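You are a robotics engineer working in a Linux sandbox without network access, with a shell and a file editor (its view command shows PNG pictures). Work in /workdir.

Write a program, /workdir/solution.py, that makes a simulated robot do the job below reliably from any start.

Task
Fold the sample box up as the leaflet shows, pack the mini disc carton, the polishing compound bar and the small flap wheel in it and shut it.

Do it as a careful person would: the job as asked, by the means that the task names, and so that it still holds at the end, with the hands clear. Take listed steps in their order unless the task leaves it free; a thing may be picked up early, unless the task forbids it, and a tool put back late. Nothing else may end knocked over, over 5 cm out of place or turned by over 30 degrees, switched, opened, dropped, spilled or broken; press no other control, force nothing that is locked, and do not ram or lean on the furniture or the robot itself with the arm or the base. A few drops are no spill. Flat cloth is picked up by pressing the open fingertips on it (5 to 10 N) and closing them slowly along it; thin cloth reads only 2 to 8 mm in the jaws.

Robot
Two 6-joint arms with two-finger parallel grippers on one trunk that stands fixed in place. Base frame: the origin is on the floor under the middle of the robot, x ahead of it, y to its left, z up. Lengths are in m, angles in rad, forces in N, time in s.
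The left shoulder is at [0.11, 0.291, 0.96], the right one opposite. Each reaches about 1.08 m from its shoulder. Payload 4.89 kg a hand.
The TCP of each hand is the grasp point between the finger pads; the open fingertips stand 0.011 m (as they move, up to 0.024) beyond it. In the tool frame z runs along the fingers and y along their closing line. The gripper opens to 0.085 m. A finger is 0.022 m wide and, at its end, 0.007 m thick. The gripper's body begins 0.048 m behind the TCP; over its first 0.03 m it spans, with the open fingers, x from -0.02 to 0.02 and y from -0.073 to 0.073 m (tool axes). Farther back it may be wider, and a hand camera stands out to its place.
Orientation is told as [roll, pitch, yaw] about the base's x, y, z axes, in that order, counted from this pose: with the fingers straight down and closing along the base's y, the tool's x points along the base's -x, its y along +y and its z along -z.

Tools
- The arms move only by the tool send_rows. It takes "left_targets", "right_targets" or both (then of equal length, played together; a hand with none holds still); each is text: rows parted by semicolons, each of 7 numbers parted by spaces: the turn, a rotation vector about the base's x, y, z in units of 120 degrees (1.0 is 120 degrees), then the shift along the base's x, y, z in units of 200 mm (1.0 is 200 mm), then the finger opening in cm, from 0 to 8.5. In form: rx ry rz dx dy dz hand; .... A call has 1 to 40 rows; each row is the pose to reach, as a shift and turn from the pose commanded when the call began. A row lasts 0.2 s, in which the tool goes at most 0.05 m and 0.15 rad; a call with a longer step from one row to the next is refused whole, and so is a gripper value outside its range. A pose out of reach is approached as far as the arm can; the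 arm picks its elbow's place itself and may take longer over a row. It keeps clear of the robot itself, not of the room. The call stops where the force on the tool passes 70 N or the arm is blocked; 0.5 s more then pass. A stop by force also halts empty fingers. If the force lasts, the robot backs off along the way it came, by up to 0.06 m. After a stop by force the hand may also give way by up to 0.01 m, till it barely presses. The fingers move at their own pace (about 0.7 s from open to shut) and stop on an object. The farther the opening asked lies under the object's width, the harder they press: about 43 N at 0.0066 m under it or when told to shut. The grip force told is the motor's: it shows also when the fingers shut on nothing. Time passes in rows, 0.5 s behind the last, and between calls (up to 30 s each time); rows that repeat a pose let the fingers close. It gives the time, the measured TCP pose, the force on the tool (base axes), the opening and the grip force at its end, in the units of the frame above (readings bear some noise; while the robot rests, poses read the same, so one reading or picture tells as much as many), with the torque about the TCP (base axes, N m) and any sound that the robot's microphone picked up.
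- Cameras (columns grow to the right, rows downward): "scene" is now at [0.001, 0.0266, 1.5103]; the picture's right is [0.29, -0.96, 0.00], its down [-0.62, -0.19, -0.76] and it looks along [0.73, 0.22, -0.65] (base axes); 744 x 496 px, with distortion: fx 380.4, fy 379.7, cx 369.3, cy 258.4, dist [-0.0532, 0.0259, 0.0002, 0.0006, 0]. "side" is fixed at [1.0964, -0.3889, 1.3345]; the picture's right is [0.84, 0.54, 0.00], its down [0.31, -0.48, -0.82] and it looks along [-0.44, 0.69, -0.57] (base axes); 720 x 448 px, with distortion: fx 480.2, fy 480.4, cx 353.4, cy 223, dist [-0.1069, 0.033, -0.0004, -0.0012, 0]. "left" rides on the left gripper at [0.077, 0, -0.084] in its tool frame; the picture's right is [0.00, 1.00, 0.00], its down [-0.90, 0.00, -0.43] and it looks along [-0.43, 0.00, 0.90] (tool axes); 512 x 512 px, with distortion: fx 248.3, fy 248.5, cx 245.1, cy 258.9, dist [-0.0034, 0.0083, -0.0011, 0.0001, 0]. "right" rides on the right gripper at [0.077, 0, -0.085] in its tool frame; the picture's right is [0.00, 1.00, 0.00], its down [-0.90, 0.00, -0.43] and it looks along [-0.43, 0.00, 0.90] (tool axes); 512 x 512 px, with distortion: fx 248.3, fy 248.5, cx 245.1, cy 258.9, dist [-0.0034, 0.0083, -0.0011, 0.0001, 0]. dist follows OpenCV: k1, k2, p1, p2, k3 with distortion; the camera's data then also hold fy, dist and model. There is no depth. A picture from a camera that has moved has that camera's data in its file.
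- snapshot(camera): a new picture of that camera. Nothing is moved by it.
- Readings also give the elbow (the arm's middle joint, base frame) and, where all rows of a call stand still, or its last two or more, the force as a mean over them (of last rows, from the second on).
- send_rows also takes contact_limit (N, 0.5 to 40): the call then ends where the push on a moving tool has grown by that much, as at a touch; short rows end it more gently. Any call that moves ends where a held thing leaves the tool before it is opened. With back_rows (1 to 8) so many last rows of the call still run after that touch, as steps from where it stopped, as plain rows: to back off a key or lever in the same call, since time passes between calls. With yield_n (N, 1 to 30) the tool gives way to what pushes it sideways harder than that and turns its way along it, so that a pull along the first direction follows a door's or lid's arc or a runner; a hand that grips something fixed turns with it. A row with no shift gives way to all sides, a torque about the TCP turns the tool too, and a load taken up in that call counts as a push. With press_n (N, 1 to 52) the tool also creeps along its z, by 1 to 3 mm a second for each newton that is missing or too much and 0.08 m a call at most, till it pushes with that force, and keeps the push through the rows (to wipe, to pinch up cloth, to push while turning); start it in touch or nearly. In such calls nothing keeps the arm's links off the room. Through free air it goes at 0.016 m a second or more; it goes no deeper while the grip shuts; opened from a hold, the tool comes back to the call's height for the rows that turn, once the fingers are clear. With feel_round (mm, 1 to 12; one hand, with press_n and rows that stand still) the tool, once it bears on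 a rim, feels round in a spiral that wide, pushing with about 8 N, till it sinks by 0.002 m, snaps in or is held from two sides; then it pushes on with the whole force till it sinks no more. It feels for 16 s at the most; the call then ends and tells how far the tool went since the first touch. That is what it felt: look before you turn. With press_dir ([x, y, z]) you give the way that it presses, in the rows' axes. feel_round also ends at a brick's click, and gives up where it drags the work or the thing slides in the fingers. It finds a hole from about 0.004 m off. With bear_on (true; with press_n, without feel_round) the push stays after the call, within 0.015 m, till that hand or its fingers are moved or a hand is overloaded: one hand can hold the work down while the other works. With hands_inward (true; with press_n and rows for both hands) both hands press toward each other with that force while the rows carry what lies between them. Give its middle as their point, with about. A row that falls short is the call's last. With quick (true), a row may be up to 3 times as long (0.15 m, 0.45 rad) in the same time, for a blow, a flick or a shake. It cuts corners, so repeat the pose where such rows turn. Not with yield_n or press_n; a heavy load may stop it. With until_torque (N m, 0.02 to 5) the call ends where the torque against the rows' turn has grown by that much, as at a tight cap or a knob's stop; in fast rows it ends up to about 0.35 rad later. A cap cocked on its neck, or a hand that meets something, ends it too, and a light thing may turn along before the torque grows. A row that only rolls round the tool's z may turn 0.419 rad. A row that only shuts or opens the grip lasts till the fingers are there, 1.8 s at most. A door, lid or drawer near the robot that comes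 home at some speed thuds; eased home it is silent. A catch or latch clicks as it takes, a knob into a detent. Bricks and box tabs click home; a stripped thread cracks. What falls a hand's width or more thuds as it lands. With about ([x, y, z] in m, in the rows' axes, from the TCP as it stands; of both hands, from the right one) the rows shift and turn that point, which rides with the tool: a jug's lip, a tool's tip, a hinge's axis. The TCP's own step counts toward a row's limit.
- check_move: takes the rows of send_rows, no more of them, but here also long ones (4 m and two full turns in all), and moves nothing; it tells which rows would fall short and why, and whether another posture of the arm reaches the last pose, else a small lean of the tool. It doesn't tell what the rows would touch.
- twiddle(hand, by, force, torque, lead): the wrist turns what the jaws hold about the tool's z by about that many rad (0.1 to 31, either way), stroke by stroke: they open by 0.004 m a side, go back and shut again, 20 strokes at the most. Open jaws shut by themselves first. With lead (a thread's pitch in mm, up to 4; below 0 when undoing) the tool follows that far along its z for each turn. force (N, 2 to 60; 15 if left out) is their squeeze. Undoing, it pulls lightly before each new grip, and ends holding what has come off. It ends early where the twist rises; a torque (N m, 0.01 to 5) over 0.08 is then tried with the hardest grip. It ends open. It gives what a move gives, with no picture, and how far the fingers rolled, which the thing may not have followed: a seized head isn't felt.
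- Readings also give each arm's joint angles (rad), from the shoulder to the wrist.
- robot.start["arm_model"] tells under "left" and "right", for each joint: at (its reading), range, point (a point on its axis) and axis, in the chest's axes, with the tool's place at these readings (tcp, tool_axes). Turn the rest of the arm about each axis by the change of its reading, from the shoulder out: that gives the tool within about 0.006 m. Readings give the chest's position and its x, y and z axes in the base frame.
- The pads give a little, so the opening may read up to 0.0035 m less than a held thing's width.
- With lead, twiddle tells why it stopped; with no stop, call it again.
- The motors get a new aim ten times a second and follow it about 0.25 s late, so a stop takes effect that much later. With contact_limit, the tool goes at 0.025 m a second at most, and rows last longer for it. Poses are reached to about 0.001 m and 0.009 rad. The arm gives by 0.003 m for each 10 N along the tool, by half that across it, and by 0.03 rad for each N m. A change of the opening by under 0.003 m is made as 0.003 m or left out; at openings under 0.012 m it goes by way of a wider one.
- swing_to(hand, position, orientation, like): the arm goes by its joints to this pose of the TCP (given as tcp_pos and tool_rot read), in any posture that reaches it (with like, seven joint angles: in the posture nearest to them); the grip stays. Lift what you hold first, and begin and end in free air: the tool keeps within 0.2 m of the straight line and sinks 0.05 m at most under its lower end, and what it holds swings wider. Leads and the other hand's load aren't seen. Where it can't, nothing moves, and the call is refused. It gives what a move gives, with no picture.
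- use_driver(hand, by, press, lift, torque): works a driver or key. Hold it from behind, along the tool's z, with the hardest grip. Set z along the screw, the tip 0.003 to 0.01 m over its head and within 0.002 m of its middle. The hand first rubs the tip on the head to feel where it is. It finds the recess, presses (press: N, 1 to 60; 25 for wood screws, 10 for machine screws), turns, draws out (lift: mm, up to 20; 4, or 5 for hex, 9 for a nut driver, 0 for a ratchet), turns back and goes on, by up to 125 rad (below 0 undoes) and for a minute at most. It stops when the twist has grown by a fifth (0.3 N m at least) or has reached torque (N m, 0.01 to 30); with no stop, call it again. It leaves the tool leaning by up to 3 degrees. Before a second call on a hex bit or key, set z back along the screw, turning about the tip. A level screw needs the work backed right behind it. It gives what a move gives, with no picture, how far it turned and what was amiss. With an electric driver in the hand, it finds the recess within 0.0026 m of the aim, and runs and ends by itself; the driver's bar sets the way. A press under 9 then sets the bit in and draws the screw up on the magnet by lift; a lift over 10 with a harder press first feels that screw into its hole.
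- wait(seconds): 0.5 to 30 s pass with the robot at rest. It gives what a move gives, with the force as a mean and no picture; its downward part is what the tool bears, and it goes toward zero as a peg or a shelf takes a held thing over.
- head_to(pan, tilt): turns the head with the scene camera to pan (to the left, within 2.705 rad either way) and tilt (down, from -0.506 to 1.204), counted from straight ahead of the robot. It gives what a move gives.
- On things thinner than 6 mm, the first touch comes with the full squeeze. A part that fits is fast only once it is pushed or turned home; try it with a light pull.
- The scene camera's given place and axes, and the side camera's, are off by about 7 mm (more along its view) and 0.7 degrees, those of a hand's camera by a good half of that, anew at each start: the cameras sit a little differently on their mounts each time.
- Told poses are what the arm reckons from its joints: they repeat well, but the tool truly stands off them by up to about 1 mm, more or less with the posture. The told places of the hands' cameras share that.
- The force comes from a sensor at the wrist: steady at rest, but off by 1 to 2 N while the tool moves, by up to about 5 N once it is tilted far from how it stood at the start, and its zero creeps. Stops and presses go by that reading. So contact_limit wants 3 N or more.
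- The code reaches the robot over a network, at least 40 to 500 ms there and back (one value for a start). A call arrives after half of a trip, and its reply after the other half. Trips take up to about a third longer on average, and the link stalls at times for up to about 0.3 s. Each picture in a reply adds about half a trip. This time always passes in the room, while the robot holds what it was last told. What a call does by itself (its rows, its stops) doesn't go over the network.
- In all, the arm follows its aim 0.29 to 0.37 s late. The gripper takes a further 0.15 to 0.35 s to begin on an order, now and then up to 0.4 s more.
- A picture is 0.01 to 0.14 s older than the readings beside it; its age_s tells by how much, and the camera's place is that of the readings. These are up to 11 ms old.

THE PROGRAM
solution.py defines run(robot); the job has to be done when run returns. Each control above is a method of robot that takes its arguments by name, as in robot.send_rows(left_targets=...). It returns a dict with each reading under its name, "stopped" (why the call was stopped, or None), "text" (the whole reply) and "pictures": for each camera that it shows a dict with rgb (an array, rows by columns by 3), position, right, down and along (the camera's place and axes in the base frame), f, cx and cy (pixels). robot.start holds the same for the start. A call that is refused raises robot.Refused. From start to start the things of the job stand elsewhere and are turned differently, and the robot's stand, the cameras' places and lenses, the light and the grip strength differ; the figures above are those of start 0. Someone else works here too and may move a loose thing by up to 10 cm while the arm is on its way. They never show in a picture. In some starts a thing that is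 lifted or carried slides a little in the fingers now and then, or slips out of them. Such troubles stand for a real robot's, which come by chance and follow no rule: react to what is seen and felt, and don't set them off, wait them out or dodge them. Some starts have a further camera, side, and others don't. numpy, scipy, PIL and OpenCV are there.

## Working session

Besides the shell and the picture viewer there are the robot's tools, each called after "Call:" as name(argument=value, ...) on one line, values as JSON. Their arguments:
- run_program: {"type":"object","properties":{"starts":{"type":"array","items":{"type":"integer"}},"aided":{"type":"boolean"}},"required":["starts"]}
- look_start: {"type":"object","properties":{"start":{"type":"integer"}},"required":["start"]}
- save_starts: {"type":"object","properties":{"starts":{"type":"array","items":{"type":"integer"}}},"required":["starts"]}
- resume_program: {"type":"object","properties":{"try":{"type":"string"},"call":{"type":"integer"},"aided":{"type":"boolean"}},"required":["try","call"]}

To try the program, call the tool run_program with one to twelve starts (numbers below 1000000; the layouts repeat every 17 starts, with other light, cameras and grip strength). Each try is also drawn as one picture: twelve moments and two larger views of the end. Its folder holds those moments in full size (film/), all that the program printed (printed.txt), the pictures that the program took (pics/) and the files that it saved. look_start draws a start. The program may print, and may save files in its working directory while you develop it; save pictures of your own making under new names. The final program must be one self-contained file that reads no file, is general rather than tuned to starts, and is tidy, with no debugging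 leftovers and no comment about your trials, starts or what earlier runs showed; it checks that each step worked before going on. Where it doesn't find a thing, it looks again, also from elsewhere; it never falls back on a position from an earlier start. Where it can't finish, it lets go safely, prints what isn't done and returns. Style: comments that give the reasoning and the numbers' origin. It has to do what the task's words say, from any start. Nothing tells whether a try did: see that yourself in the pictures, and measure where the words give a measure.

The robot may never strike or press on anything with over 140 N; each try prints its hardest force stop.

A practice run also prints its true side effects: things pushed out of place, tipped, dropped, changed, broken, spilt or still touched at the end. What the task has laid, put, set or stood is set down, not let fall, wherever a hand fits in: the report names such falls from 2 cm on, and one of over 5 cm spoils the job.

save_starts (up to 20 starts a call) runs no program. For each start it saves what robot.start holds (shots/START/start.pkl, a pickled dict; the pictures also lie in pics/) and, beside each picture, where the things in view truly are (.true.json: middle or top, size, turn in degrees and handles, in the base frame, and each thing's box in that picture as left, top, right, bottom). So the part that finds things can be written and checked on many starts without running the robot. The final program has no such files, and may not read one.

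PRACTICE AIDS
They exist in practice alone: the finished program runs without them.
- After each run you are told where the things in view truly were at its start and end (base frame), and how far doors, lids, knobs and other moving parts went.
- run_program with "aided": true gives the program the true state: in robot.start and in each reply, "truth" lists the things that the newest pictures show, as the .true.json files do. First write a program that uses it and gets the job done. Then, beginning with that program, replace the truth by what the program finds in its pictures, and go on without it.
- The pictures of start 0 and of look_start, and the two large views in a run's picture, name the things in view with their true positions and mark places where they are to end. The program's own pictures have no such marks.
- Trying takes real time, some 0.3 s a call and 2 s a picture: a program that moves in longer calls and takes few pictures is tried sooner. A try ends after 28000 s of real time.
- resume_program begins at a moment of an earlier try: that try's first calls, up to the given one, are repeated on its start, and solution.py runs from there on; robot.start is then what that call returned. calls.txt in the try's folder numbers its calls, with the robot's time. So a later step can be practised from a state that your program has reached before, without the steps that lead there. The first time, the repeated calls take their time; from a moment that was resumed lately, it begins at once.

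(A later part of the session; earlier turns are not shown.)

```bash
cd /workdir; cat src/e_job.py
```

```text
# ---------------------------------------------------------------- the job

BENCH = 0.74      # a usual bench height; only the first guess, until pictures and touch tell
CLEAR = 140       # fingertips travel this high (mm), above every standing wall
INSET = 0.088     # the base's middle this far from the table's edge lets the near panels overhang

# A flat panel's fold: who does it, where along the hinge (lift, then overfold), with what
# attitudes, and how far.  A crease springs back to 0.6 of the angle it was held at, so
# a panel that is to stand at 90 degrees has to be held at 150; the angles asked are a
# little larger because the arm gives.  least is the angle that the next steps need.
Fold = namedtuple('Fold', 'name hand width spots attitudes push over aim least')
NEAR_SIDE = Fold('near side', RIGHT, 51.5, (10, 10), ((270, -15, 0), (270, -15, 0)), 12, 167, 93, 86)
FAR_SIDE = Fold('far side', LEFT, 51.5, (5, 25), ((90, 0, 0), (90, 5, 12)), 16, 162, 92, 86)
FAR_WING = Fold('far wing', LEFT, 42, (235, 235), ((90, 0, 0), (90, 5, 12)), 16, 167, 98, 91)
NEAR_WING = Fold('near wing', LEFT, 42, (258, 252), ((90, -10, 0), (90, -16, 24)), 12, 167, 97, 91)
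# The flap is left leaning out, so that it will press on the inner wall and hold the lid.
FLAP = Fold('flap', LEFT, 42.5, (0, 0), ((180, 0, 0), (180, 0, 10)), 16, 122, 69, 58)

# Where the other hand pins the card: it leans away from the fold and from the working hand.
Hold = namedtuple('Hold', 'hand x y attitude force')


class Job:
    def __init__(self, robot):
        self.robot, self.arms = robot, Arms(robot)
        self.mounts = {LEFT: np.zeros(6), RIGHT: np.zeros(6)}
        self.tints, self.seen = {}, {}
        self.box = self.table = self.held = None

    # ---- poses in the box frame

    def tip(self, point, axes, grip=0.0):
        """The pose that puts the middle of the fingertips at this point."""
        axes = self.box.axes @ axes
        return Pose(self.box.world(point) - axes[:, 2] * finger_length(grip), axes, grip)

    def corner(self, point, axes, side=0):
        """The shut tip's lowest corner at the point's height, its end toward side * Y at its Y."""
        corners = TIP_CORNERS @ axes.T
        return self.tip(vec(*point) - vec(0, side * (side * corners[:, 1]).max(), corners[:, 2].min()), axes)

    def ball(self, point, axes):
        """The shut tip taken as a ball, for pushes whose direction keeps changing."""
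        return self.tip(point + axes[:, 2] * BULGE, axes)

    def where(self, hand):
        return self.box.local(self.arms.tip(hand))

    # ---- moves

    def rise(self, hand, height=CLEAR):
        """Go straight up.  In free air the measured pose is again the commanded one."""
        if self.held and self.held.hand == hand:
            self.held = None
        gap = height - self.where(hand)[2]
        if gap > 20:
            self.arms.go(hand, shifted(self.arms.aim[hand], UP * gap / 1000))
            self.arms.settle(hand)

    def route(self, hand, pose):
        """Over the top to the pose, ending at rest so that a picture can follow."""
        self.rise(hand)
        low = CLEAR - self.box.local(pose.place + pose.axes[:, 2] * finger_length(pose.grip))[2]
        return [shifted(pose, UP * max(low, 0) / 1000), pose, pose]

    def travel(self, hand, pose):
        return self.arms.go(hand, *self.route(hand, pose))

    def stand_by(self, *hands):
        spots = {LEFT: self.tip((-20, 270, 200), attitude(135, 0, 10)),
                 RIGHT: self.tip((-110, -250, 200), attitude(210, -15, -10))}
        self.arms.move({hand: self.route(hand, spots[hand]) for hand in hands})

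    def park(self, *hands):
        """Out of the other arm's way, in front of the hand's own shoulder."""
        spots = {hand: Pose(SHOULDER[hand] + vec(0.44, 0, 0.05), DOWN, 0.0) for hand in hands}
        self.arms.move({hand: self.route(hand, spots[hand]) for hand in hands})

    def touch(self, hand, pose, doubt=0.004):
        """Set the tip down where pose has it touch; returns how much higher (m) it stopped."""
        self.travel(hand, shifted(pose, UP * (doubt + 0.006)))
        self.arms.feel(hand, shifted(pose, -UP * (doubt + 0.003)), pose.place[2] - doubt + 0.0055)
        return self.arms.aim[hand].place[2] - pose.place[2]

    def hold(self, hold):
        if self.held is hold:
            return
        self.touch(hold.hand, self.corner((hold.x, hold.y, CARD), attitude(*hold.attitude)))
        self.arms.press([hold.hand], hold.force, -UP, bear_on=True)
        self.held = hold

    # ---- looking

    def picture(self, camera):
        picture = self.robot.snapshot(camera=camera)['pictures'][camera]
        view = View(camera, picture, *self.tints.get(camera, ()))
        self.tints[camera] = (view.tint,)
        view.remount(self.mounts.get(camera, np.zeros(6)))
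        return view

    def look(self, hand):
        """Bring the box's place up to date from this hand's camera."""
        view = self.picture(hand)
        box, agree = fit_box([view], self.box)
        if agree > 0.6:
            self.box = box
        return view

    def measure(self, hand, name):
        return self.box.angle[name]

    def find_blank(self):
        """Find the table and the blank with the head, turning it if they are not in view."""
        pan, tilt = self.robot.start['head pan, tilt']
        for look_aside in (0, 0, -0.5, 0.5):
            view = self.picture('scene')
            table = find_table(view, BENCH)
            if table:
                guess = Box(turn(UP, table.yaw) @ vec(table.edge + 0.25, 0, BENCH), 0)
                box, score = search_box(view, guess, 0.7, np.arange(0, 360, 6))
                if score > 0.65:
                    self.box, self.table = fit_box([view], box)[0], table
                    return
            self.arms.move({hand: [Pose(SHOULDER[hand] * vec(1, 1.4, 1) + vec(0.4, 0, 0.1), DOWN, 0.0)]
                            for hand in (LEFT, RIGHT)})
            self.robot.head_to(pan=pan + look_aside, tilt=tilt)
        raise GiveUp('the flat box was not found')

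    def overview(self):
        """Look at the whole box with the left hand's camera, wherever it has got to."""
        for height in (200, 300):
            square = turn(UP, self.table.yaw - self.box.yaw)
            self.travel(LEFT, self.tip(vec(0, 75, height) + square @ vec(30, 0, 0), square @ attitude(180)))
            view = self.picture(LEFT)
            box, score = search_box(view, self.box, 0.15, self.box.yaw + np.arange(-40, 41, 4))
            box, agree = fit_box([view], box, {LEFT: self.mounts[LEFT]})
            if agree > 0.7:
                self.box = box
                return view
        raise GiveUp('the box was lost from view')

    def refine_table(self, view):
        """From above, the table's dark front face no longer blurs where its top ends."""
        axes = turn(UP, self.table.yaw)
        along = (self.box.centre @ axes)[1] + np.arange(-0.3, 0.4, 0.01)
        depth = self.table.edge + np.arange(-0.04, 0.07, 0.001)
        grid = np.stack([*np.meshgrid(depth, along), np.full((len(along), len(depth)), self.box.centre[2])], -1)
        pixels = view.project(grid @ axes.T)
        green = view.read(view.table, pixels) > 0.5
        first = green.argmax(1)
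        outside = np.arange(len(depth)) < first[:, None] - 3
        good = ((first > 8) & (green.sum(1) > 10) & view.shows(pixels).all(1)
                & ((view.read(view.card, pixels) * outside).sum(1) < 2))
        if good.sum() > 12:
            points = np.c_[depth[first[good]], along[good]].astype(np.float32)
            dx, dy, x, y = cv2.fitLine(points, cv2.DIST_WELSCH, 0.003, 1e-4, 1e-4).ravel()
            skew = float(np.degrees(np.arctan(-dx / dy)))
            if abs(skew) < 4:
                self.table = Table(self.table.yaw + skew, x * cos(skew) + y * sin(skew), self.table.left_end)

    def calibrate(self):
        """Fit the hand cameras' mounts on the flat blank.

        A mount's error turns with the hand while the blank stays, so views from three
        headings of each hand tell the two apart.
        """
        views = []
        for hand, spots in (
                (LEFT, (((30, 75, 200), (180, 0, 0)), ((0, 20, 220), (90, 0, 15)),
                        ((-20, 110, 220), (260, -10, 0)))),
                (RIGHT, (((-70, 20, 200), (180, -20, 0)), ((-60, 40, 200), (270, -20, -15)),
                         ((-60, -20, 200), (110, -22, 0))))):
            self.stand_by(RIGHT if hand == LEFT else LEFT)
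            for point, angles in spots:
                self.travel(hand, self.tip(point, attitude(*angles)))
                views.append(self.picture(hand))
        mounts = dict(self.mounts)
        box, agree = fit_box(views, self.box, mounts, (14, 14, 10, 7, 4, 3, 3))
        if agree > 0.75:
            self.box, self.mounts = box, mounts
        self.stand_by(RIGHT)
        return agree > 0.75

    # ---- bringing the blank to the table's edge

    def work_place(self):
        """The spot along the edge that lies best between the arms, with the flap on the table."""
        axes = turn(UP, self.table.yaw)
        shoulder = SHOULDER[RIGHT] @ axes
        depth = self.table.edge + INSET
        # The right arm comes across the box, which it can up to about 0.98 m from its shoulder.
        aside = np.clip(np.sqrt(max(0.98 ** 2 - (depth - shoulder[0]) ** 2, 0)), 0.1, 0.52)
        return axes @ vec(depth, min(shoulder[1] + aside, self.table.left_end - 0.385), self.box.centre[2])

    def drag(self, centre, yaw):
        """Slide the blank with a fingertip on each end; with one, if the right cannot reach."""
        square = turn(UP, self.table.yaw - self.box.yaw)
        start = self.box
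        grips = {LEFT: self.corner((0, 230, CARD), square @ attitude(150, 0, 10))}
        for lean in range(-15, -36, -5):
            pose = self.corner((-40, -60, CARD), square @ attitude(190, lean, -10))
            if reachable(RIGHT, pose, shifted(pose, UP * CLEAR / 1000)):
                grips[RIGHT] = pose
                break
        else:
            grips, yaw = {LEFT: self.corner((0, 40, CARD), square @ attitude(150, 0, 10))}, start.yaw
        for hand, pose in grips.items():
            higher = self.touch(hand, pose, 3 * start.level_spread + 0.003)
            if hand == LEFT and start.level_spread > 0.001:
                start.centre[2] += higher
                start.level_spread = 0.0003
                if RIGHT in grips:
                    grips[RIGHT] = shifted(grips[RIGHT], UP * higher)
        # The fingertips grip the card better than the table does, so it follows them.
        self.arms.press(list(grips), 15, -UP)
        spots = {hand: self.where(hand) for hand in grips}
        count = int(max(np.linalg.norm((centre - start.centre)[:2]) / 0.012, abs(yaw - start.yaw) / 1.7)) + 1
        paths, self.box = {hand: [] for hand in grips}, start.copy()
        for k in range(1, count + 1):
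            self.box.centre[:2] = (start.centre + (centre - start.centre) * k / count)[:2]
            self.box.yaw = start.yaw + (yaw - start.yaw) * k / count
            for hand in grips:
                paths[hand].append(shifted(self.arms.aim[hand], self.box.world(spots[hand]) - self.arms.tip(hand)))
        self.arms.move(paths, press_n=15, press_dir=[0, 0, -1])
        self.arms.settle(*grips)
        self.stand_by(*grips)

    def place_blank(self):
        self.stand_by(RIGHT)
        for _ in range(7):
            self.refine_table(self.overview())
            miss = (self.work_place() - self.box.centre) @ turn(UP, self.table.yaw)
            skew = wrap(self.table.yaw - self.box.yaw)
            if abs(miss[0]) < 0.008 and -0.01 < miss[1] < 0.03 and abs(skew) < 2.5:
                if self.box.level_spread < 0.001 and self.calibrate():
                    return
            # The card lags the fingers by a tenth or more; the edge is approached warily.
            extra = np.clip(miss * 0.12, -0.012, 0.02)
            self.drag(self.box.centre + turn(UP, self.table.yaw) @ (miss + extra), self.box.yaw + skew * 1.12)
        raise GiveUp('the blank could not be laid along the table\'s edge')

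    # ---- sides, wings and flap

    def fold_axes(self, fold, phase):
        """The point on the hinge at which the finger works, the way out, and the attitude."""
        panel = PANELS[fold.name]
        along = vec(abs(panel.outward[1]), abs(panel.outward[0]), 0)
        return panel.hinge + along * fold.spots[phase], panel.outward, attitude(*fold.attitudes[phase])

    def lift_edge(self, hand, hinge, outward, width, axes, push, overhangs):
        """Push on a flat panel's edge and carry it up by friction, to 50 degrees."""
        def at(r, z):
            return self.tip(vec(hinge[0], hinge[1], z) + outward * (r + 6.5), axes)

        self.arms.go(hand, at(width + 6, 12))
        if overhangs:
            self.arms.go(hand, at(width + 6, -overhangs), step=0.005)
        else:
            ground = self.corner((0, 0, 0), axes).place[2]
            self.arms.feel(hand, at(width + 6, -2), ground + 0.0012, force=4)
        low = self.where(hand)[2]
        self.arms.press([hand], push, -self.box.axes @ outward)
        edge = (self.where(hand) - hinge) @ outward - 6.5
        # The arc shrinks a little so that the push lasts; done quickly, the edge does not creep.
        self.arms.go(hand, *(at(edge - width + (width - a / 25) * cos(a), low + (width - 3 - a / 25) * sin(a))
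                             for a in range(10, 51, 10)))
        top = width * sin(50) + 2
        self.arms.go(hand, at(width * cos(50) + 14, top), at(width + 12, top), step=0.025)
        self.arms.settle(hand)

    def overfold(self, hand, hinge, outward, width, axes, start, end):
        """Push a raised panel over to the angle end, and hold it there while the crease sets."""
        def at(radius, a):
            point = (hinge + (outward * cos(a) + UP * sin(a)) * radius
                     + (outward * sin(a) - UP * cos(a)) * (BULGE + 1.9))
            point[2] = max(point[2], BULGE + 2 + 11 * abs(axes[2, 0]))
            return self.ball(point, axes)

        radius = width - 9
        self.arms.go(hand, at(width + 13, start))
        if self.arms.go(hand, *(at(radius, a) for a in [*np.arange(start + 15, end, 8), end]), step=0.012):
            self.arms.wait(8)
            self.arms.go(hand, *(at(radius, a) for a in np.arange(end, 0.5 * end - 5, -10)), step=0.015)
        self.rise(hand)

    def fold_up(self, fold, hold):
        hand, name, over = fold.hand, fold.name, fold.over
        hinge, outward, axes = self.fold_axes(fold, 0)
        for _ in range(4):
            self.hold(hold)
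            self.travel(hand, self.tip(hinge + outward * (fold.width + 12) + UP * 130, axes))
            self.look(hand)
            if self.box.angle[name] < 30:
                overhangs = {NEAR_SIDE.name: 5, NEAR_WING.name: 2}.get(name, 0)
                self.lift_edge(hand, hinge, outward, fold.width, axes, fold.push, overhangs)
            else:
                self.arms.go(hand, self.tip(hinge + outward * (fold.width + 12) + UP * 40, axes))
            self.overfold(hand, *self.fold_axes(fold, 1)[:2], fold.width, self.fold_axes(fold, 1)[2], 15, over)
            self.travel(hand, self.tip(hinge + outward * (fold.width - 10) + UP * 130, axes))
            self.box.expect(name, fold.aim, 4)
            angle = self.measure(hand, name)
            if angle >= fold.least:
                return
            if angle > 45:
                over = min(over + (fold.aim - angle) / 0.6, 174)
        raise GiveUp('the %s does not stand up' % name)

    def fold_sides(self):
        # Folded over, a side lays its ears on the blank and bends them outward.
        for fold, hold in ((NEAR_SIDE, Hold(LEFT, 52, 0, (70, 20, 22), 35)),
                           (FAR_SIDE, Hold(RIGHT, -26, -5, (183, -24, -12), 35))):
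            for end in ('front', 'back'):
                self.box.expect('%s %s ear' % (fold.name.split()[0], end), 0, 0.1)
            self.fold_up(fold, hold)
            self.stand_by(fold.hand)
            if fold is NEAR_SIDE:
                self.stand_by(LEFT)

    # ---- ears

    def fold_ear(self, name, hand, angles, hold):
        side, end = PANELS[PANELS[name].parent], PANELS[name]
        hinge, outward, inward = side.hinge + end.hinge * vec(0, 1, 0), end.outward, -side.outward
        axes, over = attitude(*angles), 150

        def at(a, gap=BULGE + 1.9, height=35):
            return self.ball(hinge + (outward * cos(a) + inward * sin(a)) * 42
                             + (outward * sin(a) - inward * cos(a)) * gap + UP * height, axes)

        for _ in range(4):
            self.hold(hold)
            self.travel(hand, at(-35, 22, 140))
            self.look(hand)
            self.arms.go(hand, at(-35, 22))
            if self.arms.go(hand, *(at(a) for a in [*range(-30, over, 10), over]), step=0.012):
                self.arms.wait(8)
                self.arms.go(hand, *(at(a) for a in range(over, 65, -10)), step=0.015)
            self.travel(hand, at(60, height=140))
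            self.box.expect(name, 88, 4)
            angle = self.measure(hand, name)
            if angle >= 80:
                return
            if angle > 45:
                over = int(min(over + (88 - angle) / 0.6, 162))
        raise GiveUp('the %s does not stay folded in' % name)

    def fold_ears(self):
        middle = Hold(RIGHT, -24, -5, (180, -30, -3), 25)
        self.fold_ear('far back ear', LEFT, (150, 0, 10), middle)
        self.fold_ear('far front ear', LEFT, (75, 2, 3), middle)
        self.stand_by(LEFT)
        self.fold_ear('near back ear', LEFT, (180, 0, 10), Hold(RIGHT, -10, -55, (165, -18, -25), 25))
        self.stand_by(LEFT, RIGHT)
        self.fold_ear('near front ear', RIGHT, (185, -12, -12), BEHIND_FRONT)

    # ---- front wall and inner wall

    def slide(self, hand, poses, step, limit=40):
        """Go through the poses a few at a time, and stop where the card jams."""
        for first in range(0, len(poses), 2):
            if not self.arms.go(hand, *poses[first:first + 2], step=step):
                return False
            if np.linalg.norm(self.arms.force(hand)) > limit:
                return False
        return True

    def raise_front(self):
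        """Stand the front wall up and crease the wall's top over the ears."""
        axes = attitude(180, -18, 0)

        def at(y, z):
            return self.corner((0, y, z), axes, 1)

        self.travel(RIGHT, at(-200, 130))
        self.look(RIGHT)
        # The outermost hinge is the softest, so the first lift turns about that one.
        self.lift_edge(RIGHT, vec(0, -141, 0), vec(0, -1, 0), 53, axes, 14, 0)
        self.arms.go(RIGHT, at(-208, 40), at(-208, 1.5), at(-192, 1.5), step=0.015)
        self.arms.go(RIGHT, *(at(-BACK_Y - 103 * cos(a), 103 * sin(a) - 11)
                              for a in (8, 14, 20, 26, 32, 40, 48, 56, 64, 72, 80)), step=0.015)
        # Pushing down close to the hinge folds the top without driving the ears in.
        path = ((-88, 88), (-78, 79), (-72, 73), (-67, 68), (-64, 62), (-62, 56), (-61, 50),
                (-60, 44), (-58, 38))
        if self.slide(RIGHT, [at(y, z) for y, z in path], 0.004):
            self.arms.wait(6)
        self.arms.go(RIGHT, at(-58, 60), at(-62, 80), at(-90, 105), at(-130, 125), step=0.015)
        self.arms.settle(RIGHT)
        for name, angle in (('front wall', 52), ('wall top', 58), ('inner wall', 25)):
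            self.box.expect(name, angle, 10)

    def tuck_front(self):
        """Roll the inner wall down and push it, low down, until its tabs drop into their slots."""
        axes = attitude(270, -15, 8)

        def at(y, z):
            return self.corner((0, y, z), axes, -1)

        self.travel(RIGHT, at(-150, 130))
        self.look(RIGHT)
        self.arms.go(RIGHT, at(-140, 100), at(-125, 85), step=0.02)
        path = ((-110, 72), (-95, 63), (-82, 57), (-70, 48), (-60, 37), (-54, 27), (-54, 17),
                (-58, 9), (-63, 6), (-68, 7), (-73, 8), (-78, 9), (-83, 10), (-86, 10))
        self.slide(RIGHT, [at(y, z) for y, z in path], 0.004)
        self.arms.go(RIGHT, at(-60, 20), at(-50, 80), step=0.01)
        self.travel(RIGHT, at(-50, CLEAR))
        for name in ('front wall', 'wall top', 'inner wall'):
            self.box.expect(name, 90, 10 if name != 'front wall' else 1)

    def fold_front(self):
        self.hold(BEHIND_FRONT)
        self.raise_front()
        self.tuck_front()
        if self.measure(RIGHT, 'front wall') < 80:
            raise GiveUp('the front wall is not locked')
        self.touch(RIGHT, self.corner((0, -82, 54), attitude(270, -15, 0)))
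        self.arms.press([RIGHT], 25, -UP)
        for name in ['front wall', 'wall top', 'inner wall'] + [n for n in HINGES if 'side' in n or 'ear' in n]:
            self.box.expect(name, 90, 1)
        self.stand_by(RIGHT, LEFT)

    def fold_wings(self):
        self.fold_up(FAR_WING, Hold(RIGHT, -12, 205, (180, -33, -18), 30))
        self.stand_by(LEFT)
        hold = Hold(RIGHT, -10, 178, (176, -33, -15), 35)
        self.fold_up(NEAR_WING, hold)
        self.fold_up(FLAP, hold)
        self.stand_by(LEFT, RIGHT)


BEHIND_FRONT = Hold(LEFT, 0, 32, (180, 0, 26), 35)
```

```bash
cd /workdir; cat solution.py; cat lib.py
```

```text
import sys; sys.path.insert(0,'/workdir')
from stages import *
def run(robot):
    j=make(robot); j.look(); HIDE.extend(['ear','side','inner','front','top','wing']); j.g[L]=j.g[Rr]=0
    j.frame((0.671,0.1115,0.74),D(-4.2))
    tuck(j)
import numpy as np, cv2, pickle, json
from scipy.spatial.transform import Rotation as Rot, Slerp
R0=np.diag([-1.,1.,-1.])
def rpy2R(r): return Rot.from_euler('xyz',r).as_matrix()@R0
def R2rpy(R): return Rot.from_matrix(R@R0).as_euler('xyz')
def rx(a): return Rot.from_rotvec([a,0,0]).as_matrix()
def ry(a): return Rot.from_rotvec([0,a,0]).as_matrix()
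def rz(a): return Rot.from_rotvec([0,0,a]).as_matrix()
D=np.radians
def ang(A,B): return np.linalg.norm(Rot.from_matrix(A@B.T).as_rotvec())
class Bot:
    def __init__(s,robot):
        s.r=robot; s.last=robot.start; s.p={}; s.R={}; s.g={}
        for h in('left','right'):
            s.sync(h); s.g[h]=min(0.085,s.last[h+'_grip_width'])
    def sync(s,h):
        s.p[h]=np.array(s.last[h+'_tcp_pos']); s.R[h]=rpy2R(s.last[h+'_tool_rot'])
    def rows(s,h,poses):
        out=[]
        for p,R,g in poses:
            rv=Rot.from_matrix(R@s.R[h].T).as_rotvec()/D(120); d=(p-s.p[h])/0.2
            out.append(' '.join('%.5f'%v for v in (*rv,*d))+' %.3f'%(g*100))
        return '; '.join(out)
    def line(s,a,b,step=0.04,astep=0.13,n=None):
        p0,Ra,g0=a; p1,Rb,g1=b
        if n is None: n=int(max(1,np.ceil(np.linalg.norm(p1-p0)/step),np.ceil(ang(Ra,Rb)/astep)))
        rv=Rot.from_matrix(Rb@Ra.T).as_rotvec()
        return [(p0+(p1-p0)*k/n,Rot.from_rotvec(rv*k/n).as_matrix()@Ra,g1) for k in range(1,n+1)]
    def cur(s,h): return (s.p[h],s.R[h],s.g[h])
    def play(s,paths,**kw):
        n=max(len(v) for v in paths.values())
        paths={h:v+[v[-1]]*(n-len(v)) for h,v in paths.items()}
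        for i in range(0,n,40):
            a={h+'_targets':s.rows(h,v[i:i+40]) for h,v in paths.items()}
            s.last=s.r.send_rows(**a,**kw)
            for h,v in paths.items():
                s.p[h],s.R[h],s.g[h]=v[min(i+39,n-1)]
            short=[k for k in s.last if 'out of reach' in k]
            if short:
                print('SHORT',short[0][:10],s.last[short[0]])
                for h in paths: s.sync(h)
                break
            if s.last['stopped']:
                'as was asked' in s.last['stopped'] or print('STOPPED',s.last['stopped'][:150])
                for h in paths: s.sync(h)
                break
        return s.last
    def path(s,h,wps,step=0.04,astep=0.13):
        a=s.cur(h); out=[]
        for w in wps:
            b=(np.array(w[0],float) if w[0] is not None else a[0], w[1] if len(w)>1 and w[1] is not None else a[1], w[2] if len(w)>2 and w[2] is not None else a[2])
            out+=s.line(a,b,step,astep); a=b
        return out
    def go(s,h,*wps,step=0.04,astep=0.13,**kw):
        return s.play({h:s.path(h,wps,step,astep)},**kw)
    def snap(s,cam):
        r=s.r.snapshot(camera=cam); s.lastsnap=r
        return r['pictures'][cam]
    def show(s,h,tag=''):
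        l=s.last
        print(tag,h,'t',l['t'],'p',l[h+'_tcp_pos'],'err',np.round((np.array(l[h+'_tcp_pos'])-s.p[h])*1000,1),'aerr',round(ang(rpy2R(l[h+'_tool_rot']),s.R[h]),3),'F',l[h+'_contact_force'],'w',l[h+'_grip_width'],'gf',l[h+'_gripper_force'],l['stopped'])

HIDE=[]
PIV={'left lid wing':(-87,219.2),'right lid wing':(87,219.2),'lid':(0,137.7),'lid flap':(0,300.5),'back wall':(0,86.5),'left side':(-91.5,0),'right side':(91.5,0),'front wall':(0,-86.5),'wall top':(0,-137.7),'inner wall':(0,-144.3),'left back ear':(-117.7,83),'right back ear':(117.7,83),'left front ear':(-117.7,-83),'right front ear':(117.7,-83)}
def truth(r): return {t['name'].replace('sample box ',''):t for t in r.get('truth',[])}
def angles(r): return {n:t['now'] for n,t in truth(r).items() if 'now' in t}
def short(r):
    T=truth(r); b=T.get('sample box',{})
    return str(b.get('centre'))+' yaw %s tilt %s '%(b.get('yaw'),b.get('tilt'))+' '.join('%s=%.0f'%(''.join(w[0] for w in n.split()) if n!='lid' else 'lid',a) for n,a in sorted(angles(r).items()) if abs(a)>1.5 and not any(k in n for k in HIDE))
def flatpose(r):
    T=truth(r); A=[(0,0)];B=[T['sample box']['centre'][:2]]
    for n,v in PIV.items():
        if n in T and all(abs(x)<1 for x in angles(r).values()) or n in T and n in('back wall','left side','right side','front wall'):
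            A.append(np.array(v)/1000);B.append(T[n]['pivot'][:2])
    A=np.array(A);B=np.array(B);a=A-A.mean(0);bb=B-B.mean(0)
    y=np.arctan2((a[:,0]*bb[:,1]-a[:,1]*bb[:,0]).sum(),(a*bb).sum())
    c=B.mean(0)-rz(y)[:2,:2]@A.mean(0)
    return np.r_[c,0.74],y
def reach(g): return 0.011+np.sqrt(0.0575**2-(g/2-0.0055)**2)-0.044
```

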